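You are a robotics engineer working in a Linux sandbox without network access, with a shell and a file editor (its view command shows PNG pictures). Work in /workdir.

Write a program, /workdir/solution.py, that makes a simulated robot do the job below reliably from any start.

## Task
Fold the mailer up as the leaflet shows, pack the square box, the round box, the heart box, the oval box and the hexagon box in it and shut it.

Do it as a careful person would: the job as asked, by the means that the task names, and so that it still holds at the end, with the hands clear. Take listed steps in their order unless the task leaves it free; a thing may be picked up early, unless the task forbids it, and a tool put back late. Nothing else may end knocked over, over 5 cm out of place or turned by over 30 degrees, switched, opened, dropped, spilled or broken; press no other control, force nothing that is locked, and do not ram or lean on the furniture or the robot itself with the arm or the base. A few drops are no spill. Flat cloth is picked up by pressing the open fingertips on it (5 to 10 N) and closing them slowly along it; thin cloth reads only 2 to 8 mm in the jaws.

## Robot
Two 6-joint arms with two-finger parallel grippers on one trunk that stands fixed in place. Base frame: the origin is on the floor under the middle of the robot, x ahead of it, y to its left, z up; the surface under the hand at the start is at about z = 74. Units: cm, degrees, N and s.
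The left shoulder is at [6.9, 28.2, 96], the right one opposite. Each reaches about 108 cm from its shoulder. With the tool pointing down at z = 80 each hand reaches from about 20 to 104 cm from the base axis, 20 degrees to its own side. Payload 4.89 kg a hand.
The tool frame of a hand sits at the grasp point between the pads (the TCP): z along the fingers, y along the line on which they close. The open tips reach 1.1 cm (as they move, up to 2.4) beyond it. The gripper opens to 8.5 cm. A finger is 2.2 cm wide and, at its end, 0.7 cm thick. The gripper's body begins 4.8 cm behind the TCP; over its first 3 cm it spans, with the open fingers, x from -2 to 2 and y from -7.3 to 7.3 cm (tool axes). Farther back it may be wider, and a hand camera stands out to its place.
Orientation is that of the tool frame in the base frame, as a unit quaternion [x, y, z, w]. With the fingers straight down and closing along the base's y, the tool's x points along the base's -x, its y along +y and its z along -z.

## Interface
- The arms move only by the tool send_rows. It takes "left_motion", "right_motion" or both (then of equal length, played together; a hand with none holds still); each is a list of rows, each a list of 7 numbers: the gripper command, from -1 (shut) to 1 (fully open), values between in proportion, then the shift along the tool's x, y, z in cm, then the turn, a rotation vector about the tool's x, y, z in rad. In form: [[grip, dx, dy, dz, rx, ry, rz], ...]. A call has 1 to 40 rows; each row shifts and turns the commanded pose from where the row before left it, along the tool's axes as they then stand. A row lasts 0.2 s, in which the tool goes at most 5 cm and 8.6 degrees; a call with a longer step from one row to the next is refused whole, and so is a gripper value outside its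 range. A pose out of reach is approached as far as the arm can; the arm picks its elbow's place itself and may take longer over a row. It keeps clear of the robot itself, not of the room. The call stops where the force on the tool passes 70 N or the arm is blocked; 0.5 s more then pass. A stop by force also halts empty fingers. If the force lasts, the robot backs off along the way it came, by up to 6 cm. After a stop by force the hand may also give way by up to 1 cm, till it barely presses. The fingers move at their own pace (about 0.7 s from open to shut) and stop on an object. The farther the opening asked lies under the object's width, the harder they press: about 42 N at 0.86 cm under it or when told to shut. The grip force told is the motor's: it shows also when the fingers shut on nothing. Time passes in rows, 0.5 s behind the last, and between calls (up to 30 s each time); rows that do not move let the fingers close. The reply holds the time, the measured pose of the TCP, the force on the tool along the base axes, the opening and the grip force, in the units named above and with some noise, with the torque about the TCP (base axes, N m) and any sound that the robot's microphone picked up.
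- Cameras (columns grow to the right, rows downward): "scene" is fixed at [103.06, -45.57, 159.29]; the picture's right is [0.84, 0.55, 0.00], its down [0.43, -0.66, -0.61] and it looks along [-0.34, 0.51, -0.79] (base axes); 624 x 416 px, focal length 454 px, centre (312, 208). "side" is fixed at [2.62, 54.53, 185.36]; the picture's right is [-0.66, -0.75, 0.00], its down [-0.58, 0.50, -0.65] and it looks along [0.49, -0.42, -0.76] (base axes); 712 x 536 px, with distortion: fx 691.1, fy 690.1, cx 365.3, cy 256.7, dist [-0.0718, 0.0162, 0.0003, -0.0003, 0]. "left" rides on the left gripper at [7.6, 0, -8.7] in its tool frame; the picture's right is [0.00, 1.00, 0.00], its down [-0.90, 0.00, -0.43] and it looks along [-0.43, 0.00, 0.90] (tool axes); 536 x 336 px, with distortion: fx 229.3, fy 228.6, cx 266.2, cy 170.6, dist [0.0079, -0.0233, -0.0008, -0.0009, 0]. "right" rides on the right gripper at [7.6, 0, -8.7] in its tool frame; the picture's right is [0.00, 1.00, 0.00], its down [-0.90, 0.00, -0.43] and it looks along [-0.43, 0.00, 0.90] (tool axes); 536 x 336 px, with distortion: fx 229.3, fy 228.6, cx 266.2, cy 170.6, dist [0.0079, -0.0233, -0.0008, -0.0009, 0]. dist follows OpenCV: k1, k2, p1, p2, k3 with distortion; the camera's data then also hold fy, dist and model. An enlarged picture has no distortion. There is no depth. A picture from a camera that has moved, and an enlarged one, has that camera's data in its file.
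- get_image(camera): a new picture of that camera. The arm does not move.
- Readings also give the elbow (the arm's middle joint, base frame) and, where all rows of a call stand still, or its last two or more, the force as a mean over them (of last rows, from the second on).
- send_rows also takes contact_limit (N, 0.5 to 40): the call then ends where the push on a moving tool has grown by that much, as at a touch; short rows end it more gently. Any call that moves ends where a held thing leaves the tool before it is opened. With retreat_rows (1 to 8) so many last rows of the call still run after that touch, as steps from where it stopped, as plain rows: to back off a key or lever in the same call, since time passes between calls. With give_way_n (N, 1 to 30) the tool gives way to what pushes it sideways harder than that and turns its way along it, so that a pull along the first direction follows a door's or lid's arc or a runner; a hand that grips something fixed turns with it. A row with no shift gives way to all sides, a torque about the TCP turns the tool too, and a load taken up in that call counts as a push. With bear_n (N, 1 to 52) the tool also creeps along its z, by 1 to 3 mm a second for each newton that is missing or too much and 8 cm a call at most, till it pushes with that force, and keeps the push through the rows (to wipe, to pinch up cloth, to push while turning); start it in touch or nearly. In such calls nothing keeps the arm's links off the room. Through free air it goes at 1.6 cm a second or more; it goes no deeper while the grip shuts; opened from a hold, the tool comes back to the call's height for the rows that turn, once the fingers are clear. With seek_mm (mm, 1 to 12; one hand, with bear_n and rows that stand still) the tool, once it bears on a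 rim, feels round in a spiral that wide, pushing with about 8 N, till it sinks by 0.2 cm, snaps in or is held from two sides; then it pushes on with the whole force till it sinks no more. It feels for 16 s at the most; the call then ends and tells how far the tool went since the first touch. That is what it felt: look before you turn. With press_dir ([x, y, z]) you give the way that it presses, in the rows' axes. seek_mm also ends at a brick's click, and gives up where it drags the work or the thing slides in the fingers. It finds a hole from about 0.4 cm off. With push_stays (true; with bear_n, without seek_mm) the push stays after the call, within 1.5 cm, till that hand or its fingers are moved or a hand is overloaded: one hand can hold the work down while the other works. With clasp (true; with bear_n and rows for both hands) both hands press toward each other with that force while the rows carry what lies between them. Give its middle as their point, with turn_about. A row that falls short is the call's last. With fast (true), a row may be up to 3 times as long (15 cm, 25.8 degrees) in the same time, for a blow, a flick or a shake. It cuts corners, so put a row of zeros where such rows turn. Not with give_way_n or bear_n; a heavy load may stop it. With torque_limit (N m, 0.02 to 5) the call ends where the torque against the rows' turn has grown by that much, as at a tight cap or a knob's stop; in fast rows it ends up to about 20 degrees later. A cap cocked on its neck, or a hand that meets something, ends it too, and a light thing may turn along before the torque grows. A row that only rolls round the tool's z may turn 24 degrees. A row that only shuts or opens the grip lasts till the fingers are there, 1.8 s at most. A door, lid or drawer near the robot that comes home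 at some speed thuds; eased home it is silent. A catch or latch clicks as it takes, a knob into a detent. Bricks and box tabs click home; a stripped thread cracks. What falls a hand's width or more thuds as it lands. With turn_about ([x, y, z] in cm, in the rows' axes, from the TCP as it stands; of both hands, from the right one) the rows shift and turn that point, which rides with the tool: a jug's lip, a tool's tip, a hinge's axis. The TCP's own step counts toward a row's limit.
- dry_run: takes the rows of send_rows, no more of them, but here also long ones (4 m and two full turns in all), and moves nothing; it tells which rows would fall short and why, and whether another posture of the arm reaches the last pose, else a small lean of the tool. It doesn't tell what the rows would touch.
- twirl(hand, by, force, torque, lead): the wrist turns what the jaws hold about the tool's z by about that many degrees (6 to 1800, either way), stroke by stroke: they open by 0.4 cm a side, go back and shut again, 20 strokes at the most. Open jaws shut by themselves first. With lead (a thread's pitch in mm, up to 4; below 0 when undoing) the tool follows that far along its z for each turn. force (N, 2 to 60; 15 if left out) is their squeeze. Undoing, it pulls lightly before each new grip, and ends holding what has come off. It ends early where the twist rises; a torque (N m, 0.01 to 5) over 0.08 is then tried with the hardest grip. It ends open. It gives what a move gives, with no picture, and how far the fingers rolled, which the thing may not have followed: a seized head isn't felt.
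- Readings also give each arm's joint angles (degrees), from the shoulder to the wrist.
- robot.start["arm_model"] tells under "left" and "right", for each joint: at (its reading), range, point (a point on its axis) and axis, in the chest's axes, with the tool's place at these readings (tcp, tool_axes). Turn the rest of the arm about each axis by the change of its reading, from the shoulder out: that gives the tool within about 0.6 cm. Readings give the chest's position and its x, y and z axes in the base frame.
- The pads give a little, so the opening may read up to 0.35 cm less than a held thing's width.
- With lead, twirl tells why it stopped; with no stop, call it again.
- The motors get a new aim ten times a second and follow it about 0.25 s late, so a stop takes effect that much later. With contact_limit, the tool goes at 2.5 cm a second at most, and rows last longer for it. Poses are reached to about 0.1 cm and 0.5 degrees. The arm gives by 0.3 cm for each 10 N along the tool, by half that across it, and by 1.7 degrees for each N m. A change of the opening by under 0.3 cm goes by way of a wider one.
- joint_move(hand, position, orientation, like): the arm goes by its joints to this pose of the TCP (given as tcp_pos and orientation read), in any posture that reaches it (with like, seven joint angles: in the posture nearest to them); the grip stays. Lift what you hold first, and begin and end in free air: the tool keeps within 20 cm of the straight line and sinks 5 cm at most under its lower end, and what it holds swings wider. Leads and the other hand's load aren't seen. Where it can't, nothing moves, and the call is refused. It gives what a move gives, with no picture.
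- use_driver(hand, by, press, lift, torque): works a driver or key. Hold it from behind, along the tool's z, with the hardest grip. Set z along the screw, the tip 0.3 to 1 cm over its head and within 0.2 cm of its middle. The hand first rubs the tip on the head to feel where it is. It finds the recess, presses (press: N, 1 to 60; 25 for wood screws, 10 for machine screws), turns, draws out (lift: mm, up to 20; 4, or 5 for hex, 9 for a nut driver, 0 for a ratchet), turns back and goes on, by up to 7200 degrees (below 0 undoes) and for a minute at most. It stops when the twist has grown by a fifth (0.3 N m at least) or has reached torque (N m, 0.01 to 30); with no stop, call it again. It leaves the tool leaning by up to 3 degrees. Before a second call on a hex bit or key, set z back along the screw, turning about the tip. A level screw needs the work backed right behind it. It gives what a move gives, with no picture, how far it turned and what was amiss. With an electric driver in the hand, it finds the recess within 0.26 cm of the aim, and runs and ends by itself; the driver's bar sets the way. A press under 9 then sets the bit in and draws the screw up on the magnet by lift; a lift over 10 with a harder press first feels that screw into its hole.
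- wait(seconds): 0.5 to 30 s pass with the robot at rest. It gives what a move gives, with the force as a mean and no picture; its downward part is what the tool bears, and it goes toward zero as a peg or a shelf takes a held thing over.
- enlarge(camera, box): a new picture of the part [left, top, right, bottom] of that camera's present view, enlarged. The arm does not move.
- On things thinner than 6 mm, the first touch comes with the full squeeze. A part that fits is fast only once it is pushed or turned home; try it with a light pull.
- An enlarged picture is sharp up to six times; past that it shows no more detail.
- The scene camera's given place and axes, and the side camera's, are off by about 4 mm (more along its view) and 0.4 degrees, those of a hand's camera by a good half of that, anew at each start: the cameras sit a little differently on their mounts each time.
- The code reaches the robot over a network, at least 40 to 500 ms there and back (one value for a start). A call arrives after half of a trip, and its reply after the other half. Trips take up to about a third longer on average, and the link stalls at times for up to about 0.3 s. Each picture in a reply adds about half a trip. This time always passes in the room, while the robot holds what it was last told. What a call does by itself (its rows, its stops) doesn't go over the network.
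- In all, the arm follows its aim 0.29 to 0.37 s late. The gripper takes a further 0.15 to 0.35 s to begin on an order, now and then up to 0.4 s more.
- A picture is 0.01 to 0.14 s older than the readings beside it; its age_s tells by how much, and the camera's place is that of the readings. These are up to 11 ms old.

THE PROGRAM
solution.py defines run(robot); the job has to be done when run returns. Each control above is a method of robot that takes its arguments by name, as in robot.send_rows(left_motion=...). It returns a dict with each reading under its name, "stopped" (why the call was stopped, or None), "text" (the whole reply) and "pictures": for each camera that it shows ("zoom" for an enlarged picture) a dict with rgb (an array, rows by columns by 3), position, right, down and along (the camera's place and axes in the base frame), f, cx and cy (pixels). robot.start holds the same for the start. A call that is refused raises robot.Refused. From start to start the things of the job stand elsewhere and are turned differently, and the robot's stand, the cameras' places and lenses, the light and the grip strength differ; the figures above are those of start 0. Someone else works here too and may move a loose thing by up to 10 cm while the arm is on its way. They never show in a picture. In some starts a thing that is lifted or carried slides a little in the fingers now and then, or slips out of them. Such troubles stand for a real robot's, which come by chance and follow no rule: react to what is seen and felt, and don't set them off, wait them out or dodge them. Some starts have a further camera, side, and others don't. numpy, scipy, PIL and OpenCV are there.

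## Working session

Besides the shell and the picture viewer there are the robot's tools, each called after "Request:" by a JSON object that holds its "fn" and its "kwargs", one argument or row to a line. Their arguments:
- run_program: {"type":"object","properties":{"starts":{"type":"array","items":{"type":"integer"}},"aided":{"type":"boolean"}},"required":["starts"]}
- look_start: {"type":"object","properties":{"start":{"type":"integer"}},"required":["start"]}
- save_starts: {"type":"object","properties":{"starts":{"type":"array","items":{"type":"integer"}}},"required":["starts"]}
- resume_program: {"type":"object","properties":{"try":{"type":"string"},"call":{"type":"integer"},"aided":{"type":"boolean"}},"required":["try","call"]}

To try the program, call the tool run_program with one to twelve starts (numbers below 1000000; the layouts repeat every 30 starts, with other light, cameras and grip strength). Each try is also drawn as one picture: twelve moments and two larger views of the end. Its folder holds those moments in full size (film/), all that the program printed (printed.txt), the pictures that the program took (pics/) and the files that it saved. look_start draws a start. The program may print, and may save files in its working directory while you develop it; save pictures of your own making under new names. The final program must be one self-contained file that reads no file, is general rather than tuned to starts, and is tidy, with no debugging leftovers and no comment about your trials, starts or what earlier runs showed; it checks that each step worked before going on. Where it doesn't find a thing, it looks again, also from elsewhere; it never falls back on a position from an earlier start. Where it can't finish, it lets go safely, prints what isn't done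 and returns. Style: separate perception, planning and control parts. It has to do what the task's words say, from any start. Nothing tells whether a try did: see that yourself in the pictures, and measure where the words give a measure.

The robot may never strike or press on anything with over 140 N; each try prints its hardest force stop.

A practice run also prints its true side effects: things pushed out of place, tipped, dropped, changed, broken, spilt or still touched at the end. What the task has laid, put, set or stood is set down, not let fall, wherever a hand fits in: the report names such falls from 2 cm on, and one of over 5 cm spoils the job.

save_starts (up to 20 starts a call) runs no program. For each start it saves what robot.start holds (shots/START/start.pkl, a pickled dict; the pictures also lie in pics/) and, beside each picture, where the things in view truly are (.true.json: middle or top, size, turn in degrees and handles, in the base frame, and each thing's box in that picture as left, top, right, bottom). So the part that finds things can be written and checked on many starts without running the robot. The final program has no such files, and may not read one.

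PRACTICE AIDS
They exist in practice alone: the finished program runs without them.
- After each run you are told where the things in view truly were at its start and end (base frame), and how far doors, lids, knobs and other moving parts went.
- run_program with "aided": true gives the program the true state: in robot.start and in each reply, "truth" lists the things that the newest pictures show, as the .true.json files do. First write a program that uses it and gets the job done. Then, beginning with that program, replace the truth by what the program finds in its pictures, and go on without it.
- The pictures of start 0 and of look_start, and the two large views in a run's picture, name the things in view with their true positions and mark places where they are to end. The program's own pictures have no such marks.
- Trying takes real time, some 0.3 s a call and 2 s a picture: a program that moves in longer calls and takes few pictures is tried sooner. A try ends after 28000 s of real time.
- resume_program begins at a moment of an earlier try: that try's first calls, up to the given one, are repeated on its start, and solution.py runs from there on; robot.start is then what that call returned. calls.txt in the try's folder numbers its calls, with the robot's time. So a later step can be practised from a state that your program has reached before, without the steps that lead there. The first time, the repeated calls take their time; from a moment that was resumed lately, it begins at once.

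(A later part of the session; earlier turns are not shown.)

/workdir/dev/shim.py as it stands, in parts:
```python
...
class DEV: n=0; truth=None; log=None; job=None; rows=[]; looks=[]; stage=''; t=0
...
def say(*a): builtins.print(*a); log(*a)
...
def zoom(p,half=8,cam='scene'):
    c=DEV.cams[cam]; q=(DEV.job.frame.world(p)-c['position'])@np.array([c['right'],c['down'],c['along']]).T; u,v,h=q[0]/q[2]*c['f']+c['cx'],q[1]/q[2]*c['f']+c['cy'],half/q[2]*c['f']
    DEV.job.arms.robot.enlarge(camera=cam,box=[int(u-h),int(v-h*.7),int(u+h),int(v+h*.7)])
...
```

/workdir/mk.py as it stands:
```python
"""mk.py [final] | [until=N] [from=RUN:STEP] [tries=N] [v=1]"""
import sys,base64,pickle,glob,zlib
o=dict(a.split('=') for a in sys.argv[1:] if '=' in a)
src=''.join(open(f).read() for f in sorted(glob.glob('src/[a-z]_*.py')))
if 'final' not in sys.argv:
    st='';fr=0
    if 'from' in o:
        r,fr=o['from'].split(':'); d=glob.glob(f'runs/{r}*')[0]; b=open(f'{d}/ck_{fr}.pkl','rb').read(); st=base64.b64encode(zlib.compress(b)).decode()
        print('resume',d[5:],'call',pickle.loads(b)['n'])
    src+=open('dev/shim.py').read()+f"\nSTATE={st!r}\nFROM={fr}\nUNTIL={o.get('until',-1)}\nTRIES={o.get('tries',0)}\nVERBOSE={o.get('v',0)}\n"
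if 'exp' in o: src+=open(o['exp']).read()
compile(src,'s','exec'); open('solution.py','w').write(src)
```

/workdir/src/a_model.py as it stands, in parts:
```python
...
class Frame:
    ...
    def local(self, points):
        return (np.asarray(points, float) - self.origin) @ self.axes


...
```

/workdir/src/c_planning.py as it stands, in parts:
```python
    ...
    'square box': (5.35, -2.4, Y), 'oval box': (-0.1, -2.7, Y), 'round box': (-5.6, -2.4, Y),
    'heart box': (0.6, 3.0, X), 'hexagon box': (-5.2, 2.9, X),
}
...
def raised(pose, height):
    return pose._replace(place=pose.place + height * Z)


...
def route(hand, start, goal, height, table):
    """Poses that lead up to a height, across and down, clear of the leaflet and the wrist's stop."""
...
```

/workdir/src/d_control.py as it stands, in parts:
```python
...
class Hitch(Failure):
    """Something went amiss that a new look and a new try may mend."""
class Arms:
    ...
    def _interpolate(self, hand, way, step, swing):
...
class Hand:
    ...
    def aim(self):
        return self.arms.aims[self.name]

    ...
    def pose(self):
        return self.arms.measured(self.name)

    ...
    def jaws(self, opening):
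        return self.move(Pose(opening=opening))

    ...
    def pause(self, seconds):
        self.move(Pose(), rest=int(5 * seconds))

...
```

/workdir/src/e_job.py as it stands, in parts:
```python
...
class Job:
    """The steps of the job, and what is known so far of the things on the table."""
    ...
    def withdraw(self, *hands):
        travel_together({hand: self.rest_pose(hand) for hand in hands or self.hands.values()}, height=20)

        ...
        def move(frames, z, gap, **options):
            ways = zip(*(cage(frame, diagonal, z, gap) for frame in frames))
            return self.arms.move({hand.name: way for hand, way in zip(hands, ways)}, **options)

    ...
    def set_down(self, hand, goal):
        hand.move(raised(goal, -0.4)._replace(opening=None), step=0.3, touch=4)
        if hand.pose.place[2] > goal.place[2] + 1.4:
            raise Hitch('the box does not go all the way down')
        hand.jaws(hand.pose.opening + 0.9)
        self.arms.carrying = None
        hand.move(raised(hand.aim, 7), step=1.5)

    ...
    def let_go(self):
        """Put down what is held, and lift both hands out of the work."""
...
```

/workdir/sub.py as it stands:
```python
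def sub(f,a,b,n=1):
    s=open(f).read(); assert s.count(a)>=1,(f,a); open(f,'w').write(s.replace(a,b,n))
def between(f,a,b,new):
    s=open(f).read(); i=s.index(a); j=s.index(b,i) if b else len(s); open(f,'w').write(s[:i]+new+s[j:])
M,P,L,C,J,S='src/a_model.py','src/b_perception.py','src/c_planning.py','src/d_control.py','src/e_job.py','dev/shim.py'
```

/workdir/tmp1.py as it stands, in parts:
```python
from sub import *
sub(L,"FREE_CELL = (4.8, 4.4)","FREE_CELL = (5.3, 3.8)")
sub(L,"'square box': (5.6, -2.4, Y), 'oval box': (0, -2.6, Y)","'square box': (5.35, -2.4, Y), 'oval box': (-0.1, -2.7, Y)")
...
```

Request:
{"fn": "run_program", "kwargs": {
  "starts": [12,14,15,16],
  "aided": true
}}

```text
start 12: the program ran to its end; ended at 1373 s after 518 calls; force stops 0; side effects: none; picture: runs/056_start12/film.png
truly, at the start (base frame, cm): mailer middle [79.9, -0.8, 74.1], turned -5.0 degrees; square box middle [73.9, -23.2, 75.5], turned 16.0 degrees; mailer inside top [80.0, -0.6, 74.3], turned -5.0 degrees; round box middle [60.8, 17.6, 75.5], turned 57.0 degrees; heart box middle [92.0, -37.8, 75.3], turned 23.0 degrees; oval box middle [87.8, 32.4, 75.4], turned -103.0 degrees; hexagon box middle [67.4, -30.7, 75.5], turned 11.0 degrees; mailer left back ear middle [69.6, 9.4, 74.1], turned to 0.0 degrees (shut 90.0, open 0.0); mailer left lid wing middle [71.4, 18.3, 74.1], turned to 0.0 degrees (shut 90.0, open 0.0); mailer left side middle [68.8, 0.3, 74.1], turned to 0.0 degrees (shut 90.0, open 0.0); mailer left front ear middle [67.9, -9.1, 74.1], turned to -0.0 degrees (shut 90.0, open 0.0); mailer lid middle [81.6, 17.1, 74.1], turned to 0.0 degrees (shut 90.0, open 0.0); mailer back wall middle [80.8, 8.4, 74.1], turned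 to -0.0 degrees (shut 90.0, open 0.0); mailer inner wall middle [78.7, -14.7, 74.1], turned to 0.0 degrees (shut 90.0, open 0.0); mailer wall top middle [78.9, -12.3, 74.1], turned to -0.0 degrees (shut 90.0, open 0.0); mailer lid flap middle [82.3, 25.3, 74.1], turned to 0.0 degrees (shut 90.0, open 0.0)
truly, at the end (base frame, cm): mailer middle [67.9, -8.5, 74.1], turned 0.0 degrees; square box middle [73.2, -10.8, 75.8], turned 0.0 degrees; mailer inside top [67.9, -8.3, 74.3], turned 0.0 degrees; round box middle [62.3, -10.8, 75.8], turned 65.0 degrees; heart box middle [69.0, -5.1, 75.6], turned 137.0 degrees; oval box middle [67.8, -11.1, 75.7], turned -178.0 degrees; hexagon box middle [62.2, -5.4, 75.8], turned 90.0 degrees; mailer wall top middle [67.9, -15.3, 78.3], turned to 87.2 degrees (shut 90.0, open 0.0); mailer left front ear middle [61.2, -15.3, 76.2], turned to 89.5 degrees (shut 90.0, open 0.0); mailer front wall middle [67.8, -15.7, 76.2], turned to 89.3 degrees (shut 90.0, open 0.0); mailer inner wall middle [67.9, -15.0, 76.3], turned to 91.8 degrees (shut 90.0, open 0.0); mailer lid flap middle [67.9, -14.6, 76.0], turned to 87.3 degrees (shut 90.0, open 0.0); mailer right front ear middle [74.5, -15.4, 76.2], turned to 89.5 degrees (shut 90.0, open 0.0); mailer lid middle [67.9, -8.0, 77.9], turned to 92.9 degrees (shut 90.0, open 0.0); mailer left side middle [58.7, -8.4, 76.2], turned to 89.4 degrees (shut 90.0, open 0.0); mailer left lid wing middle [59.3, -8.1, 76.4], turned to 93.6 degrees (shut 90.0, open 0.0)
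truly, parts that move: mailer left back ear turns from 90 (shut) to 0 (open) degrees: 0 at the start, -28 to 136.7 on the way, 85 at the end; mailer left lid wing turns from 90 (shut) to 0 (open) degrees: 0 at the start, -1.4 to 158.9 on the way, 93.6 at the end; mailer left side turns from 90 (shut) to 0 (open) degrees: 0 at the start, -2.2 to 146 on the way, 89.4 at the end; mailer left front ear turns from 90 (shut) to 0 (open) degrees: -0 at the start, -27.9 to 142 on the way, 89.5 at the end; mailer lid turns from 90 (shut) to 0 (open) degrees: 0 at the start, -27.4 to 92.9 on the way, 92.9 at the end; mailer back wall turns from 90 (shut) to 0 (open) degrees: -0 at the start, -0.2 to 90.6 on the way, 89.9 at the end; mailer inner wall turns from 90 (shut) to 0 (open) degrees: 0 at the start, -0.2 to 109.1 on the way, 91.8 at the end; mailer wall top turns from 90 (shut) to 0 (open) degrees: -0 at the start, -0 to 97.8 on the way, 87.2 at the end
  !! [350] pack the heart box: stopped in row 12 (right hand): the held thing left the tool; the commanded pose is now the measured one
  !! [426] pack the hexagon box: the heart box does not stand in its place
11 shut the lid: call 517 t=1365 fw=89 iw=92 l=93 lf=87 lfe=90 llw=94 rfe=90 rlw=93 wt=87 dM=[-0.18  0.  ] -0.1
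cpu 68 t 1372.6

start 14: the program ran to its end; ended at 671 s after 250 calls; force stops 0; side effects: none; picture: runs/056_start14/film.png
truly, at the start (base frame, cm): mailer middle [76.0, -5.9, 74.1], turned 19.0 degrees; square box middle [79.9, -27.2, 75.5], turned 158.0 degrees; mailer inside top [76.0, -5.8, 74.3], turned 19.0 degrees; round box middle [70.4, 27.3, 75.5], turned 149.0 degrees; heart box middle [70.6, -30.1, 75.3], turned 144.0 degrees; oval box middle [87.2, 16.8, 75.4], turned 125.0 degrees; hexagon box middle [91.2, -33.0, 75.5], turned 38.0 degrees; mailer left lid wing middle [60.5, 8.1, 74.1], turned to 0.0 degrees (shut 90.0, open 0.0); mailer lid flap middle [67.7, 18.9, 74.1], turned to 0.0 degrees (shut 90.0, open 0.0); mailer lid middle [70.3, 11.1, 74.1], turned to 0.0 degrees (shut 90.0, open 0.0); mailer left back ear middle [62.5, -0.8, 74.1], turned to 0.0 degrees (shut 90.0, open 0.0); mailer back wall middle [73.1, 2.8, 74.1], turned to -0.0 degrees (shut 90.0, open 0.0); mailer right lid wing middle [80.0, 14.6, 74.1], turned to 0.0 degrees (shut 90.0, open 0.0); mailer left front ear middle [68.4, -18.4, 74.1], turned to -0.0 degrees (shut 90.0, open 0.0); mailer left side middle [65.4, -9.5, 74.1], turned to 0.0 degrees (shut 90.0, open 0.0); mailer right back ear middle [83.7, 6.3, 74.1], turned to 0.0 degrees (shut 90.0, open 0.0)
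truly, at the end (base frame, cm): mailer middle [68.7, -8.9, 74.2], turned -1.0 degrees; square box middle [80.3, -31.9, 75.5], turned 154.0 degrees; mailer inside top [68.7, -8.8, 74.3], turned -1.0 degrees; round box middle [70.0, 30.9, 75.5], turned 152.0 degrees; heart box middle [67.5, -34.5, 75.3], turned 139.0 degrees; oval box middle [86.5, 22.1, 75.4], turned 128.0 degrees; hexagon box middle [91.2, -33.0, 75.5], turned 38.0 degrees; mailer right front ear middle [75.2, -15.9, 76.2], turned to 89.5 degrees (shut 90.0, open 0.0); mailer wall top middle [68.7, -15.8, 78.2], turned to 95.2 degrees (shut 90.0, open 0.0); mailer front wall middle [68.6, -16.1, 76.2], turned to 89.4 degrees (shut 90.0, open 0.0); mailer inner wall middle [68.7, -15.5, 76.2], turned to 85.2 degrees (shut 90.0, open 0.0); mailer right side middle [77.8, -9.0, 76.2], turned to 90.5 degrees (shut 90.0, open 0.0); mailer left front ear middle [62.1, -15.7, 76.2], turned to 89.5 degrees (shut 90.0, open 0.0); mailer right back ear middle [75.6, -1.7, 76.2], turned to 78.3 degrees (shut 90.0, open 0.0); mailer left side middle [59.6, -8.9, 76.2], turned to 90.7 degrees (shut 90.0, open 0.0); mailer back wall middle [68.8, 0.3, 74.2], turned to -0.2 degrees (shut 90.0, open 0.0)
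truly, parts that move: mailer left lid wing turns from 90 (shut) to 0 (open) degrees: 0 at the start, 0 to 0 on the way, 0 at the end; mailer lid flap turns from 90 (shut) to 0 (open) degrees: 0 at the start, 0 to 0.2 on the way, 0.1 at the end; mailer lid turns from 90 (shut) to 0 (open) degrees: 0 at the start, -0.2 to 0 on the way, -0.1 at the end; mailer left back ear turns from 90 (shut) to 0 (open) degrees: 0 at the start, -51.8 to 136.7 on the way, 78.4 at the end; mailer back wall turns from 90 (shut) to 0 (open) degrees: -0 at the start, -0.2 to 0.3 on the way, -0.2 at the end; mailer right lid wing turns from 90 (shut) to 0 (open) degrees: 0 at the start, 0 to 0.2 on the way, 0.1 at the end; mailer left front ear turns from 90 (shut) to 0 (open) degrees: -0 at the start, -51.8 to 141.6 on the way, 89.5 at the end; mailer left side turns from 90 (shut) to 0 (open) degrees: 0 at the start, -1.8 to 152.3 on the way, 90.7 at the end
FAILED in fold the wings and the flap call 250 Hitch('stopped in row 4 (right hand): the held thing left the tool; the commanded pose is now the measured one')
cpu 31 t 671.1

start 15: the program ran to its end; ended at 1058 s after 451 calls; force stops 0; side effects: none; picture: runs/056_start15/film.png
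truly, at the start (base frame, cm): mailer middle [82.3, -9.2, 74.1], turned 2.0 degrees; square box middle [72.3, -39.2, 75.5], turned -118.0 degrees; mailer inside top [82.3, -9.0, 74.3], turned 2.0 degrees; round box middle [66.6, -3.6, 75.5], turned 173.0 degrees; heart box middle [79.3, -48.2, 75.3], turned 50.0 degrees; oval box middle [75.1, 24.3, 75.4], turned -58.0 degrees; hexagon box middle [89.9, -33.6, 75.5], turned -149.0 degrees; mailer left lid wing middle [71.4, 8.6, 74.1], turned to 0.0 degrees (shut 90.0, open 0.0); mailer left back ear middle [70.8, -0.5, 74.1], turned to 0.0 degrees (shut 90.0, open 0.0); mailer lid flap middle [81.3, 17.0, 74.1], turned to 0.0 degrees (shut 90.0, open 0.0); mailer lid middle [81.6, 8.7, 74.1], turned to 0.0 degrees (shut 90.0, open 0.0); mailer left side middle [71.1, -9.6, 74.1], turned to 0.0 degrees (shut 90.0, open 0.0); mailer back wall middle [81.9, 0.0, 74.1], turned to -0.0 degrees (shut 90.0, open 0.0); mailer left front ear middle [71.5, -19.0, 74.1], turned to -0.0 degrees (shut 90.0, open 0.0); mailer inner wall middle [82.8, -23.1, 74.1], turned to 0.0 degrees (shut 90.0, open 0.0); mailer right lid wing middle [91.8, 9.4, 74.1], turned to 0.0 degrees (shut 90.0, open 0.0)
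truly, at the end (base frame, cm): mailer middle [73.5, -8.5, 74.1], turned 0.0 degrees; square box middle [78.9, -10.9, 75.8], turned -90.0 degrees; mailer inside top [73.5, -8.4, 74.3], turned 0.0 degrees; round box middle [67.8, -10.8, 75.8], turned 146.0 degrees; heart box middle [75.2, -4.6, 75.6], turned 137.0 degrees; oval box middle [73.4, -11.2, 75.7], turned -1.0 degrees; hexagon box middle [68.3, -5.6, 75.8], turned -30.0 degrees; mailer left front ear middle [66.8, -15.3, 76.2], turned to 89.5 degrees (shut 90.0, open 0.0); mailer wall top middle [73.4, -15.4, 78.3], turned to 90.4 degrees (shut 90.0, open 0.0); mailer front wall middle [73.4, -15.7, 76.2], turned to 89.3 degrees (shut 90.0, open 0.0); mailer lid flap middle [73.4, -14.6, 76.8], turned to 86.8 degrees (shut 90.0, open 0.0); mailer inner wall middle [73.4, -15.0, 76.2], turned to 88.6 degrees (shut 90.0, open 0.0); mailer right front ear middle [80.0, -15.4, 76.2], turned to 89.5 degrees (shut 90.0, open 0.0); mailer left side middle [64.3, -8.5, 76.2], turned to 89.4 degrees (shut 90.0, open 0.0); mailer left lid wing middle [64.9, -8.1, 76.8], turned to 94.0 degrees (shut 90.0, open 0.0); mailer lid middle [73.5, -7.8, 78.3], turned to 92.4 degrees (shut 90.0, open 0.0)
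truly, parts that move: mailer left lid wing turns from 90 (shut) to 0 (open) degrees: 0 at the start, -0.2 to 162 on the way, 94 at the end; mailer left back ear turns from 90 (shut) to 0 (open) degrees: 0 at the start, -60.4 to 138.2 on the way, 84.2 at the end; mailer lid flap turns from 90 (shut) to 0 (open) degrees: 0 at the start, 0 to 134.1 on the way, 86.8 at the end; mailer lid turns from 90 (shut) to 0 (open) degrees: 0 at the start, -19.3 to 92.4 on the way, 92.4 at the end; mailer left side turns from 90 (shut) to 0 (open) degrees: 0 at the start, -0.9 to 154.9 on the way, 89.4 at the end; mailer back wall turns from 90 (shut) to 0 (open) degrees: -0 at the start, -0.2 to 90.6 on the way, 86.9 at the end; mailer left front ear turns from 90 (shut) to 0 (open) degrees: -0 at the start, -60.5 to 142.6 on the way, 89.5 at the end; mailer inner wall turns from 90 (shut) to 0 (open) degrees: 0 at the start, -0.2 to 109.1 on the way, 88.6 at the end
11 shut the lid: call 450 t=1052 fw=89 iw=89 l=92 lf=87 lfe=90 llw=94 rfe=90 rlw=94 wt=90 dM=[ 0.14 -0.02] 0.3
cpu 55 t 1058.4

start 16: the program ran to its end; ended at 1054 s after 443 calls; force stops 0; side effects: none; picture: runs/056_start16/film.png
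truly, at the start (base frame, cm): mailer middle [81.2, -5.4, 74.1], turned -10.0 degrees; square box middle [88.2, -37.4, 75.5], turned -96.0 degrees; mailer inside top [81.2, -5.3, 74.3], turned -10.0 degrees; round box middle [87.5, 28.0, 75.5], turned -117.0 degrees; heart box middle [72.4, -37.5, 75.3], turned 54.0 degrees; oval box middle [99.0, 23.8, 75.4], turned -123.0 degrees; hexagon box middle [83.5, -26.8, 75.5], turned 95.0 degrees; mailer left front ear middle [68.5, -12.8, 74.1], turned to -0.0 degrees (shut 90.0, open 0.0); mailer inner wall middle [78.8, -19.2, 74.1], turned to 0.0 degrees (shut 90.0, open 0.0); mailer wall top middle [79.2, -16.9, 74.1], turned to -0.0 degrees (shut 90.0, open 0.0); mailer front wall middle [79.6, -14.5, 74.1], turned to -0.0 degrees (shut 90.0, open 0.0); mailer left side middle [70.1, -3.5, 74.1], turned to 0.0 degrees (shut 90.0, open 0.0)
truly, at the end (base frame, cm): mailer middle [68.6, -8.6, 74.1], turned -1.0 degrees; square box middle [74.2, -10.7, 75.8], turned -90.0 degrees; mailer inside top [68.6, -8.4, 74.3], turned -1.0 degrees; round box middle [63.1, -10.8, 75.8], turned -117.0 degrees; heart box middle [70.7, -5.1, 75.6], turned 136.0 degrees; oval box middle [68.6, -11.3, 75.7], turned 179.0 degrees; hexagon box middle [63.5, -5.5, 75.8], turned -151.0 degrees; mailer wall top middle [68.6, -15.4, 78.3], turned to 89.0 degrees (shut 90.0, open 0.0); mailer left front ear middle [62.0, -15.3, 76.2], turned to 89.5 degrees (shut 90.0, open 0.0); mailer front wall middle [68.6, -15.7, 76.2], turned to 89.3 degrees (shut 90.0, open 0.0); mailer lid flap middle [68.6, -14.6, 76.8], turned to 86.8 degrees (shut 90.0, open 0.0); mailer inner wall middle [68.6, -15.0, 76.3], turned to 90.0 degrees (shut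 90.0, open 0.0); mailer right front ear middle [75.2, -15.5, 76.2], turned to 89.5 degrees (shut 90.0, open 0.0); mailer lid middle [68.7, -7.8, 78.3], turned to 92.5 degrees (shut 90.0, open 0.0); mailer left lid wing middle [60.1, -8.0, 76.8], turned to 94.5 degrees (shut 90.0, open 0.0); mailer left side middle [59.5, -8.5, 76.2], turned to 89.4 degrees (shut 90.0, open 0.0)
truly, parts that move: mailer left front ear turns from 90 (shut) to 0 (open) degrees: -0 at the start, -40.6 to 140.9 on the way, 89.5 at the end; mailer inner wall turns from 90 (shut) to 0 (open) degrees: 0 at the start, -0.2 to 109.2 on the way, 90 at the end; mailer wall top turns from 90 (shut) to 0 (open) degrees: -0 at the start, -0.1 to 95.5 on the way, 89 at the end; mailer front wall turns from 90 (shut) to 0 (open) degrees: -0 at the start, -0 to 90.7 on the way, 89.3 at the end; mailer left side turns from 90 (shut) to 0 (open) degrees: 0 at the start, -0.2 to 149.4 on the way, 89.4 at the end; mailer left lid wing turns from 90 (shut) to 0 (open) degrees: 0 at the start, -0.2 to 159.3 on the way, 94.5 at the end; mailer lid flap turns from 90 (shut) to 0 (open) degrees: 0 at the start, 0 to 135.1 on the way, 86.8 at the end; mailer left back ear turns from 90 (shut) to 0 (open) degrees: 0 at the start, -40.5 to 138.4 on the way, 83.7 at the end
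11 shut the lid: call 442 t=1048 fw=89 iw=90 l=92 lf=87 lfe=90 llw=94 rfe=90 rlw=94 wt=89 dM=[-0.07 -0.02] -0.3
cpu 57 t 1054.4
```

```bash
cd /workdir && awk '/==== 7/,/==== 10/' runs/056_start12/log.txt | cut -c1-190 | head -150
```

```text
==== 7 pack the heart box (call 341)
[342] 900 l17 p=[-5.73 50.84 25.89] e=[-0.36  0.08 -0.11] F=[ 0.01  1.   -0.2 ] o=8.52/0
[343] 904 r13 p=[ 23.42 -28.45   9.9 ] e=[-0.15  0.18  0.01] F=[ 0.2 -0.  -0.5] o=8.52/0
   BOX 344 heart box 0.95 [ 91.63 -36.87  69.44] [-0.37  0.93] 46 0
[345] 907 r5 p=[ 23.85 -28.47   9.96] e=[-0.07  0.11  0.07] F=[-0.3 -0.1  0.5] o=6.64/0
[346] 908 r1 p=[ 23.88 -28.37   7.05] e=[-0.04  0.22  0.16] F=[-0.21 -0.9   0.2 ] o=6.64/0
[347] 911 r8 p=[ 23.94 -28.57   2.89] e=[ 0.02  0.02 -0.  ] F=[-0.29  0.7   0.4 ] o=6.64/0
[348] 914 r1 p=[ 23.94 -28.58   2.93] e=[0.02 0.01 0.04] F=[ 0.1 -0.1  0.1] o=4.32/19
[349] 915 r4 p=[ 23.87 -28.55   8.6 ] e=[-0.05  0.03  0.01] F=[ 0.3 -0.3 -0.5] o=4.32/19
[350] 919 r17 p=[ 9.17 -8.12  8.74] e=[  8.57 -11.62   0.15] F=[0.2 0.2 0. ] o=3.75/0 stopped in row 12 (right hand): the held thing left the tool; the commanded pose is now the measured one
  !! [350] pack the heart box: stopped in row 12 (right hand): the held thing left the tool; the commanded pose is now the measured one
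[351] 920 r3 p=[ 9.24 -8.27  8.71] e=[ 0.08 -0.15 -0.03] F=[ 0.7  -0.41  0.2 ] o=3.75/0
[352] 922 l3 p=[-5.72 50.9  25.89] e=[ 0.03 -0.04  0.01] F=[ 0.5  -0.11  0.6 ] o=8.52/0
[353] 924 r1 p=[ 9.24 -8.27  8.72] e=[ 0.08 -0.15 -0.02] F=[ 0.5   0.09 -0.3 ] o=5.31/0
[354] 926 r5 p=[ 9.08 -8.27 12.88] e=[-0.08 -0.15 -0.12] F=[-0.61 -0.79 -0.6 ] o=5.31/0
[355] 930 l15 p=[-0.04 20.96 21.29] e=[-0.04 -0.04 -0.1 ] F=[-0.3 -0.2  0.6] o=8.52/0
[355] 930 r15 p=[ 0.1  -5.15 21.3 ] e=[ 0.1  -0.15 -0.09] F=[ 0.4 -0.1  0.3] o=8.51/0
   FIT [356, 357] q=0.85 [67.78 -8.84  0.28] d=[-0.11 -0.14 -0.31] {} | fw=89 iw=85 l=0 lf=77 lfe=90 llw=95 rfe=90 rlw=94 wt=94 dM=[0.02 0.04] -0.3
   BOX 356 square box 0.78 [ 73.02 -11.26   3.29] [ 0.02 -0.16] 3 0
   BOX 357 square box 0.75 [ 73.09 -11.13   0.88] [ 0.09 -0.03] 1 0
   BOX 356 round box 0.92 [ 61.78 -11.1   18.91] [-0.42  0.  ] 1 0
   BOX 357 round box 0.86 [ 61.82 -11.43  -9.33] [-0.38 -0.33] 1 0
[358] 936 l15 p=[-5.73 50.95 26.05] e=[-0.19  0.08  0.05] F=[ 0.6 -0.6 -0.2] o=8.52/0
[359] 941 r17 p=[ 24.52 -28.08  10.13] e=[0.34 0.24 0.24] F=[-0.6 -0.7 -0.1] o=8.51/0
   BOX 360 heart box 0.49 [ 84.99 -27.09 104.23] [0.09 0.41] 52 0
[361] 944 r7 p=[ 22.62 -28.13  24.08] e=[-0.1   0.07  0.08] F=[-0.7 -0.3 -0.3] o=8.51/0
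   BOX 362 heart box 0.96 [ 84.18 -26.86  97.74] [-0.72  0.64] 46 0
[363] 948 r9 p=[ 17.01 -18.14  10.1 ] e=[ 0.21 -0.1   0.21] F=[-0.3  0.2 -0.7] o=8.51/0
   BOX 364 heart box 0.97 [ 84.21 -26.86  97.16] [-0.69  0.64] 45 0
[365] 951 r5 p=[ 17.03 -18.01  10.08] e=[0.19 0.03 0.19] F=[-0.6  0.1 -0.5] o=6.68/0
[366] 952 r1 p=[ 17.11 -18.02   7.03] e=[0.27 0.02 0.14] F=[ 0.3  0.1 -1. ] o=6.68/0
[367] 955 r8 p=[ 17.02 -18.02   3.08] e=[0.18 0.02 0.19] F=[-0.1 -0.7 -0.7] o=6.68/0
[368] 957 r1 p=[ 17.02 -18.02   3.1 ] e=[0.18 0.02 0.21] F=[-0.7 -0.1  2.9] o=4.3/19
[369] 959 r4 p=[ 16.94 -18.05   8.77] e=[ 0.1  -0.01  0.18] F=[ 0.1 -0.3 -0.2] o=4.3/18
[370] 963 r15 p=[0.81 3.56 8.63] e=[0.21 0.06 0.04] F=[-0.1  0.1 -0.2] o=4.3/19
   MISMATCH 0.000
[372] 969 r20 p=[0.77 3.44 3.42] e=[ 0.17 -0.06  0.63] F=[ 1.6   0.49 -0.2 ] o=4.3/18 stopped in row 20 (right hand): the force on the tool changed by as much as was asked; the commanded pos
[373] 971 r1 p=[0.71 3.45 3.41] e=[-0.06  0.01 -0.01] F=[-0.2 -0.4 -0.3] o=5.16/0
[374] 973 r5 p=[ 0.74  3.49 10.39] e=[-0.03  0.05 -0.03] F=[-0.4 -0.6  0.2] o=5.16/0
[375] 977 r15 p=[ 3.04  1.99 22.03] e=[ 0.04 -0.01  0.03] F=[-0.5  0.1  0.2] o=8.51/0
   FIT [376] q=0.90 [67.85 -8.69  0.68] d=[0.07 0.15 0.4 ] {} | bw=0 fw=89 iw=85 lbe=78 ls=90 rbe=78 rfe=90 rs=90 wt=94 dM=[-0.05 -0.11] -0.7
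   BOX 376 square box 0.91 [ 73.12 -11.23   1.8 ] [ 0.12 -0.13] 2 0
   BOX 376 round box 0.81 [ 61.97 -10.97   5.19] [-0.23  0.13] 0 0
   BOX 376 heart box 0.89 [ 68.47  -6.1  180.82] [-0.63 -0.6 ] 44 0
==== 8 pack the oval box (call 376)
[377] 982 r13 p=[ -6.22 -32.99  26.  ] e=[0.03 0.25 0.  ] F=[-0.3 -0.1  0.4] o=8.51/0
[378] 986 l13 p=[19.84 40.78 10.12] e=[ 0.06  0.06 -0.07] F=[1.   0.29 0.4 ] o=8.52/0
   BOX 379 oval box 0.98 [87.87 32.52 75.27] [0.07 0.12] 178 0
[380] 989 l5 p=[20.64 41.03 10.2 ] e=[0.14 0.07 0.01] F=[-0.31 -0.8  -0.9 ] o=5.83/0
[381] 990 l1 p=[20.57 41.12  7.31] e=[0.07 0.16 0.12] F=[-0.5  -0.19 -0.5 ] o=5.83/0
[382] 993 l8 p=[20.53 41.04  3.12] e=[ 0.03  0.08 -0.07] F=[-0.41 -0.9   0.3 ] o=5.82/0
[383] 995 l1 p=[20.52 41.07  3.12] e=[ 0.02  0.1  -0.07] F=[ 0.59 -0.91  0.  ] o=3.51/19
[384] 997 l4 p=[20.44 40.98  8.86] e=[-0.06  0.01 -0.03] F=[ 0.09 -1.1  -0.5 ] o=3.51/19
[385] 1002 l21 p=[-0.15 -2.66  8.7 ] e=[-0.05  0.04 -0.19] F=[-0.5  -0.19 -0.8 ] o=3.51/20
   MISMATCH 0.005
[387] 1008 l20 p=[-0.04 -2.71  3.37] e=[ 0.06 -0.01  0.28] F=[0.01 0.5  0.5 ] o=3.51/19 stopped in row 20 (left hand): the force on the tool changed by as much as was asked; the commanded po
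[388] 1010 l1 p=[-0.04 -2.71  3.38] e=[0.   0.   0.01] F=[-0.3  0.3  0.9] o=4.43/0
[389] 1012 l5 p=[-0.12 -2.71 10.37] e=[-0.08  0.    0.  ] F=[-0.3 -0.4  0. ] o=4.43/0
[390] 1014 l7 p=[ 3.02  2.03 22.05] e=[0.02 0.03 0.05] F=[ 1.1  -0.01 -0.2 ] o=8.51/0
   FIT [391] q=0.96 [67.87 -8.71  0.55] d=[ 0.02 -0.02 -0.13] {} | bw=0 fw=89 iw=85 lbe=78 ls=90 rbe=78 rfe=90 rs=90 wt=94 dM=[-0.07 -0.09] -0.6
   BOX 391 square box 0.82 [ 73.11 -11.16  94.4 ] [ 0.11 -0.06] 4 0
   BOX 391 round box 0.96 [ 62.09 -11.26   9.98] [-0.11 -0.16] 1 0
   BOX 391 heart box 0.91 [ 68.53  -6.02 179.76] [-0.57 -0.72] 43 0
   BOX 391 oval box 0.97 [ 67.67 -11.51   5.08] [-0.03 -0.11] 2 0
==== 9 pack the hexagon box (call 391)
[392] 1021 l17 p=[-5.18 50.81 26.08] e=[0.2  0.05 0.08] F=[ 0.01  0.7  -0.6 ] o=8.51/0
[393] 1025 r14 p=[-9.48  0.18  8.39] e=[-0.18  0.18  0.  ] F=[ 0.1 -0.1  0.3] o=1.84/0
[394] 1027 r6 p=[-9.26 -0.06  5.53] e=[ 0.04 -0.06  0.04] F=[-0.6   0.31  0.7 ] o=1.84/0
[395] 1029 r1 p=[-9.28 -0.07  5.51] e=[ 0.02 -0.07  0.02] F=[-0.2 -0.3 -0.5] o=0.28/35
[396] 1032 r11 p=[-6.04  2.76  5.52] e=[-0.08 -0.05  0.03] F=[-1.02 -1.89  2.  ] o=0.28/34
[397] 1034 r1 p=[-6.04  2.76  5.52] e=[-0.08 -0.05  0.03] F=[-0.2 -0.1 -0.4] o=1.48/0
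[398] 1035 r2 p=[-5.98  2.73 11.33] e=[-0.02 -0.08 -0.06] F=[-0.61 -1.09 -0.5 ] o=1.48/0
[399] 1039 l15 p=[ 0.17 21.01 21.4 ] e=[0.17 0.01 0.01] F=[ 0.56  0.32 -0.2 ] o=8.51/0
[399] 1039 r15 p=[-0.07 -4.94 21.54] e=[-0.07  0.06  0.15] F=[0.13 0.79 0.7 ] o=8.49/0
   FIT [400, 401] q=0.86 [70.87 -4.6   8.72] d=[-0.21 -0.1  -0.28] {} | fw=89 iw=85 l=0 lf=77 lfe=90 llw=95 rfe=90 rlw=94 wt=94 dM=[0.03 0.  ] 0.3
   BOX 400 square box 0.84 [76.38 -6.08 11.89] [-0.02  0.02] 3 0
   BOX 401 square box 0.85 [76.48 -6.48  4.65] [ 0.08 -0.38] 86 0
   BOX 400 round box 0.91 [ 65.24  -7.6  -10.77] [-0.46  0.1 ] 0 0
   BOX 401 round box 0.86 [65.45 -8.06 15.19] [-0.25 -0.36] 0 0
   BOX 400 heart box 0.86 [ 71.08  -1.53 188.6 ] [-0.62 -0.53] 43 0
   BOX 401 heart box 0.92 [ 71.24  -2.06 189.17] [-0.46 -1.06] 43 0
   BOX 400 oval box 0.94 [71.08 -7.02 12.95] [-0.02  0.18] 2 0
   BOX 401 oval box 0.78 [ 71.12  -7.61 174.8 ] [ 0.02 -0.41] 164 0
[402] 1046 l15 p=[-1.52 47.48 26.32] e=[0.18 0.07 0.32] F=[-0.24  1.05  0.1 ] o=8.51/0
[403] 1049 r6 p=[-9.17 -0.05  8.36] e=[ 0.13 -0.05 -0.03] F=[ 0.14 -1.03 -0.1 ] o=1.88/0
[404] 1051 r6 p=[-9.3   0.    5.52] e=[-0.    0.    0.03] F=[ 0.09  0.59 -0.3 ] o=1.88/0
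[405] 1053 r1 p=[-9.3   0.    5.53] e=[-0.    0.    0.04] F=[-0.26  0.95  0.4 ] o=0.29/35
[406] 1056 r11 p=[-12.59  -1.97   5.54] e=[-0.05  0.05  0.05] F=[0.37 1.76 2.7 ] o=0.29/35
[407] 1058 r1 p=[-12.61  -1.99   5.44] e=[-0.07  0.03 -0.05] F=[-0.05 -0.3  -0.3 ] o=1.48/0
[408] 1059 r2 p=[-12.62  -2.22  11.35] e=[-0.08 -0.2  -0.04] F=[-0.2  -0.68  0.6 ] o=1.48/0
[409] 1063 l15 p=[-0.03 21.11 21.37] e=[-0.03  0.11 -0.02] F=[-0.5 -0.2  0.1] o=8.51/0
[409] 1063 r15 p=[ 0.15 -4.84 21.35] e=[ 0.15  0.16 -0.04] F=[ 0.2 -0.2 -0.5] o=8.51/0
   FIT [410, 411] q=0.89 [67.88 -8.46  0.11] d=[-0.2   0.04  0.11] {} | fw=89 iw=85 l=0 lf=77 lfe=90 rfe=90 rlw=94 rs=90 wt=94 dM=[ 0.02 -0.04] -0.1
   BOX 410 square box 0.89 [ 73.11 -10.67   1.42] [0.01 0.03] 1 0
   BOX 411 square box 0.78 [ 73.1  -11.11  82.53] [-0.   -0.41] 83 0
   BOX 410 round box 0.93 [ 61.86 -10.69  11.4 ] [-0.44  0.11] 0 0
   BOX 411 round box 0.83 [ 62.02 -10.89  -3.  ] [-0.28 -0.09] 1 0
   BOX 410 heart box 0.87 [ 68.54  -5.49 180.08] [-0.66 -0.49] 43 0
   BOX 411 heart box 0.94 [ 68.59  -5.97 181.35] [-0.61 -0.97] 44 0
   BOX 410 oval box 0.94 [ 67.68 -10.91   4.62] [-0.12  0.19] 2 0
   BOX 411 oval box 0.81 [ 67.72 -11.57 -22.52] [-0.08 -0.47] 154 0
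[412] 1071 l15 p=[-5.65 50.52 26.19] e=[0.13 0.05 0.19] F=[-0.  -0.1 -0.3] o=8.51/0
[413] 1075 r15 p=[ -1.01 -26.6   10.36] e=[-0.08 -0.06  0.06] F=[-0.4 -0.3 -1.1] o=8.51/0
   BOX 414 hexagon box 0.91 [ 67.15 -35.1    6.02] [-0.05  0.1 ] 59 0
[415] 1078 r5 p=[ -0.87 -26.71  10.37] e=[-0.09 -0.07  0.07] F=[1.  0.1 0. ] o=6.5/0
[416] 1079 r1 p=[ -0.92 -26.66   7.34] e=[-0.14 -0.02  0.04] F=[ 0.5  0.4 -0.2] o=6.5/0
[417] 1082 r8 p=[ -0.91 -26.68   3.37] e=[-0.13 -0.04  0.07] F=[0.9 0.1 0.1] o=6.5/0
[418] 1083 r1 p=[ -0.91 -26.68   3.38] e=[-0.13 -0.04  0.08] F=[-0.8 -0.6  1.3] o=4.29/18
[419] 1085 r4 p=[ -0.88 -26.69   9.08] e=[-0.1  -0.05  0.08] F=[-0.3 -0.2 -0.1] o=4.29/18
[420] 1089 r15 p=[-5.23  2.77  9.17] e=[-0.03 -0.13  0.17] F=[ 0.5 -0.1  0.3] o=4.24/18
   MISMATCH 0.000
[422] 1095 r20 p=[-5.31  2.86  3.96] e=[-0.11 -0.04  0.76] F=[0.  0.1 1.5] o=4.28/18 stopped in row 19 (right hand): the force on the tool changed by as much as was asked; the commanded pose
[423] 1097 r1 p=[-5.32  2.86  3.96] e=[-0.01  0.    0.  ] F=[ 0.1 -0.9  1.1] o=5.15/0
[424] 1099 r5 p=[-5.25  2.84 11.07] e=[ 0.06 -0.02  0.11] F=[0.  0.  0.1] o=5.15/0
[425] 1103 r15 p=[ 3.18  2.02 22.04] e=[0.18 0.02 0.04] F=[ 0.1 -0.2  1.1] o=8.49/0
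   FIT [426] q=0.97 [67.42 -8.3   0.29] d=[-0.46  0.16  0.18] {} | bw=0 fw=89 iw=85 lbe=78 ls=90 rbe=78 rfe=90 rs=90 wt=94 dM=[-0.02 -0.2 ] -0.3
   BOX 426 square box 0.88 [ 72.75 -10.88   1.64] [ 0.05 -0.08] 2 0
   BOX 426 round box 0.91 [ 61.7  -10.68   5.04] [-0.1   0.02] 0 0
   BOX 426 heart box 0.90 [ 69.    -5.69 180.44] [-0.6  -0.59] 44 0
   BOX 426 oval box 0.96 [ 67.31 -11.08   5.58] [0.01 0.02] 4 0
   BOX 426 hexagon box 0.91 [62.15 -5.4  31.5 ] [-0.05  0.  ] 2 0
  !! [426] pack the hexagon box: the heart box does not stand in its place
[427] 1106 l3 p=[-5.03 50.36 26.19] e=[0. 0. 0.] F=[0.  0.2 0.2] o=8.51/0
[428] 1108 r3 p=[ 3.65  1.85 22.04] e=[0.18 0.02 0.04] F=[ 0.2 -0.1  0. ] o=8.49/0
[429] 1112 l15 p=[-0.11 21.04 21.33] e=[-0.11  0.04 -0.06] F=[0.3 0.1 0.4] o=8.51/0
[429] 1112 r15 p=[-0.12 -4.95 21.33] e=[-0.12  0.05 -0.06] F=[-0.  -0.9  0.2] o=8.49/0
   FIT [430, 431] q=0.84 [67.41 -8.48 -0.03] d=[-0.   -0.18 -0.32] {} | fw=89 iw=85 l=0 lf=77 lfe=90 llw=95 ls=90 rfe=90 wt=94 dM=[-0.01 -0.02] 0.0
   BOX 430 square box 0.83 [ 72.6  -10.83   3.58] [-0.1  -0.03] 4 0
   BOX 431 square box 0.74 [ 72.89 -11.19  -8.98] [ 0.19 -0.39] 81 0
   BOX 430 round box 0.89 [ 61.52 -10.63   3.81] [-0.28  0.07] 1 0
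   BOX 431 round box 0.57 [ 61.56 -11.69   6.6 ] [-0.24 -0.99] 1 0
   BOX 430 heart box 0.86 [ 68.91  -5.58 179.71] [-0.69 -0.48] 44 0
   BOX 431 heart box 0.94 [ 68.96  -6.05 180.77] [-0.64 -0.95] 45 0
   BOX 430 oval box 0.93 [ 67.19 -10.91   3.45] [-0.11  0.19] 1 0
   BOX 431 oval box 0.84 [ 67.37 -11.48 167.31] [ 0.07 -0.38] 165 0
   BOX 430 hexagon box 0.86 [61.8  -5.35 31.32] [-0.4   0.05] 1 0
   BOX 431 hexagon box 0.91 [61.88 -5.86 31.58] [-0.32 -0.46] 2 0
[432] 1119 l15 p=[-5.25 50.38 25.94] e=[ 0.19 -0.09 -0.06] F=[-0.2  0.4  0. ] o=8.51/0
[433] 1122 r7 p=[1.4  3.35 9.92] e=[-0.18  0.06  0.03] F=[ 0.6  1.1 -0.2] o=8.49/0
   BOX 434 heart box 0.93 [ 68.88  -5.58 180.99] [-0.72 -0.48] 45 0
[435] 1125 r5 p=[1.23 3.48 9.92] e=[-0.22  0.08  0.03] F=[-0.6 -0.8  0.4] o=5.44/0
[436] 1126 r1 p=[1.25 3.5  6.81] e=[-0.2   0.1  -0.08] F=[-0.9  0.1 -1.1] o=5.44/0
[437] 1129 r8 p=[1.18 3.46 2.86] e=[-0.27  0.06 -0.03] F=[-0.2 -0.6  0.3] o=5.44/0
[438] 1131 r1 p=[1.18 3.47 2.87] e=[-0.27  0.07 -0.02] F=[ 0.4  0.5 -0.9] o=4.32/19
[439] 1132 r4 p=[1.3  3.47 8.44] e=[-0.15  0.07 -0.15] F=[ 0.2  0.2 -0.3] o=4.32/19
[440] 1135 r5 p=[0.44 3.51 8.53] e=[-0.16  0.01 -0.06] F=[-0.6  0.4 -0.4] o=4.32/19
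   MISMATCH 0.000
[442] 1140 r20 p=[0.41 3.59 2.9 ] e=[-0.19  0.09  0.11] F=[ 0.3 -1.2  1.4] o=4.32/19
[443] 1142 r1 p=[0.41 3.6  2.76] e=[-0.19  0.1  -0.03] F=[-0.4 -1.5  0.3] o=5.22/0
[444] 1144 r5 p=[0.39 3.46 9.75] e=[-0.21 -0.04 -0.04] F=[-0.4  0.3  0.6] o=5.22/0
```

```bash
cd /workdir && python3 - <<'E'
from sub import *
sub(L,"'heart box': (0.6, 3.0, X), 'hexagon box': (-5.2, 2.9, X),","'heart box': (1.2, 3.0, X), 'hexagon box': (-4.9, 2.9, X),")
sub(L,"FREE_CELL = (5.3, 3.8)","FREE_CELL = (5.6, 3.8)")
sub(J,"hand.jaws(hand.pose.opening + 0.9)","hand.jaws(hand.pose.opening + 0.7)")
E
cat > dev/x5.py <<'E'
EXP=1
# forced drops near the walls, once per box
import random
DEV.dropped=set(); DEV.name=None
_mb=Job.move_box
def mb(s,name,keep_clear=None):
    DEV.name=name if keep_clear is None else None
    return _mb(s,name,keep_clear)
Job.move_box=mb
_ca=Job.carry
def ca(s,hand,goal):
    n=DEV.name; loc=s.frame.local(goal.place)
    if n and n not in DEV.dropped and abs(loc[0])<9 and abs(loc[1])<7:
        DEV.dropped.add(n); rnd=random.Random(int(DEV.t*10))
        start=raised(hand.aim,max(0,goal.place[2]-hand.aim.place[2])); hand.move(start,step=1.5)
        path=s.arms._interpolate(hand.name,route(hand.name,start,goal._replace(opening=None),0,s.table),0.2,2)
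        def out(p):
            l=s.frame.local(p.place); return max(abs(l[0])-9.15,-l[1]-6.9,l[1]-24.5)
        d=rnd.uniform(-2.5,2.5); i=next((i for i,p in enumerate(path) if out(p)<d),len(path)-1)
        hand.move(*path[:i+1][::-1][::14][::-1],step=3,rest=1)
        s.arms.carrying=None; hand.jaws(hand.pose.opening+1.5); hand.pause(1)
        at=s.frame.local(hand.pose.place); s.withdraw(hand); T={}
        for cam in ('scene','left','right'):
            T.update({t['name']:t for t in s.arms.robot.get_image(camera=cam).get('truth') or []})
            if n in T: break
        t=T.get(n); say('DROP',n,'at',at,'->',*([s.frame.local(t['centre']),'tilt',t['tilt']] if t else ['?']))
        if t: zoom(s.frame.local(t['centre']),7)
        raise Hitch('forced drop')
    return _ca(s,hand,goal)
Job.carry=ca
_pe=Job.persist
def pe(s,step,**k):
    try: return _pe(s,step,**k)
    except Failure as f:
        if not step.title.startswith('pack'): raise
        say('GAVE UP',step.title,f); s.let_go()
        n=step.title[9:]; DEV.skip.add(n)
DEV.skip=set()
_pk=Job.pack
Job.pack=lambda s,names:_pk(s,[n for n in names if n not in DEV.skip])
Job.persist=pe
E
python3 mk.py exp=dev/x5.py until=9; cat shots/*/pics/*right.true.json 2>/dev/null | head -c 900
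```

```text
{"time_s": 0.0, "things": [{"name": "mailer", "centre": [78.9, -3.2, 74.1], "size": [18.3, 14.3, 0.3], "yaw": 31.0, "tilt": 0, "foot_top_z": [74.0, 74.3], "box": [378, 115, 476, 227]}, {"name": "square box", "centre": [95.1, -18.7, 75.5], "size": [4.2, 4.2, 3.0], "yaw": -179.0, "tilt": 0, "foot_top_z": [74.0, 77.0], "box": [326, 236, 352, 260]}, {"name": "mailer inside", "top": [78.8, -3.1, 74.3], "size": [15.6, 10.6], "yaw": 31.0}, {"name": "round box", "centre": [73.8, 33.0, 75.5], "size": [4.4, 4.4, 3.0], "yaw": -81.0, "tilt": 0, "foot_top_z": [74.0, 77.0]}, {"name": "heart box", "centre": [64.2, -23.0, 75.3], "size": [5.0, 4.6, 2.6], "yaw": -85.0, "tilt": 0, "foot_top_z": [74.0, 76.6], "box": [319, 81, 356, 113]}, {"name": "oval box", "centre": [67.6, 43.4, 75.4], "size": [5.4, 3.6, 2.8], "yaw": 8.0, "tilt": 0, "foot_top_z": [74.0, 76.8]}, {"name": "hexagon box", "centre": [75.0, -30
```

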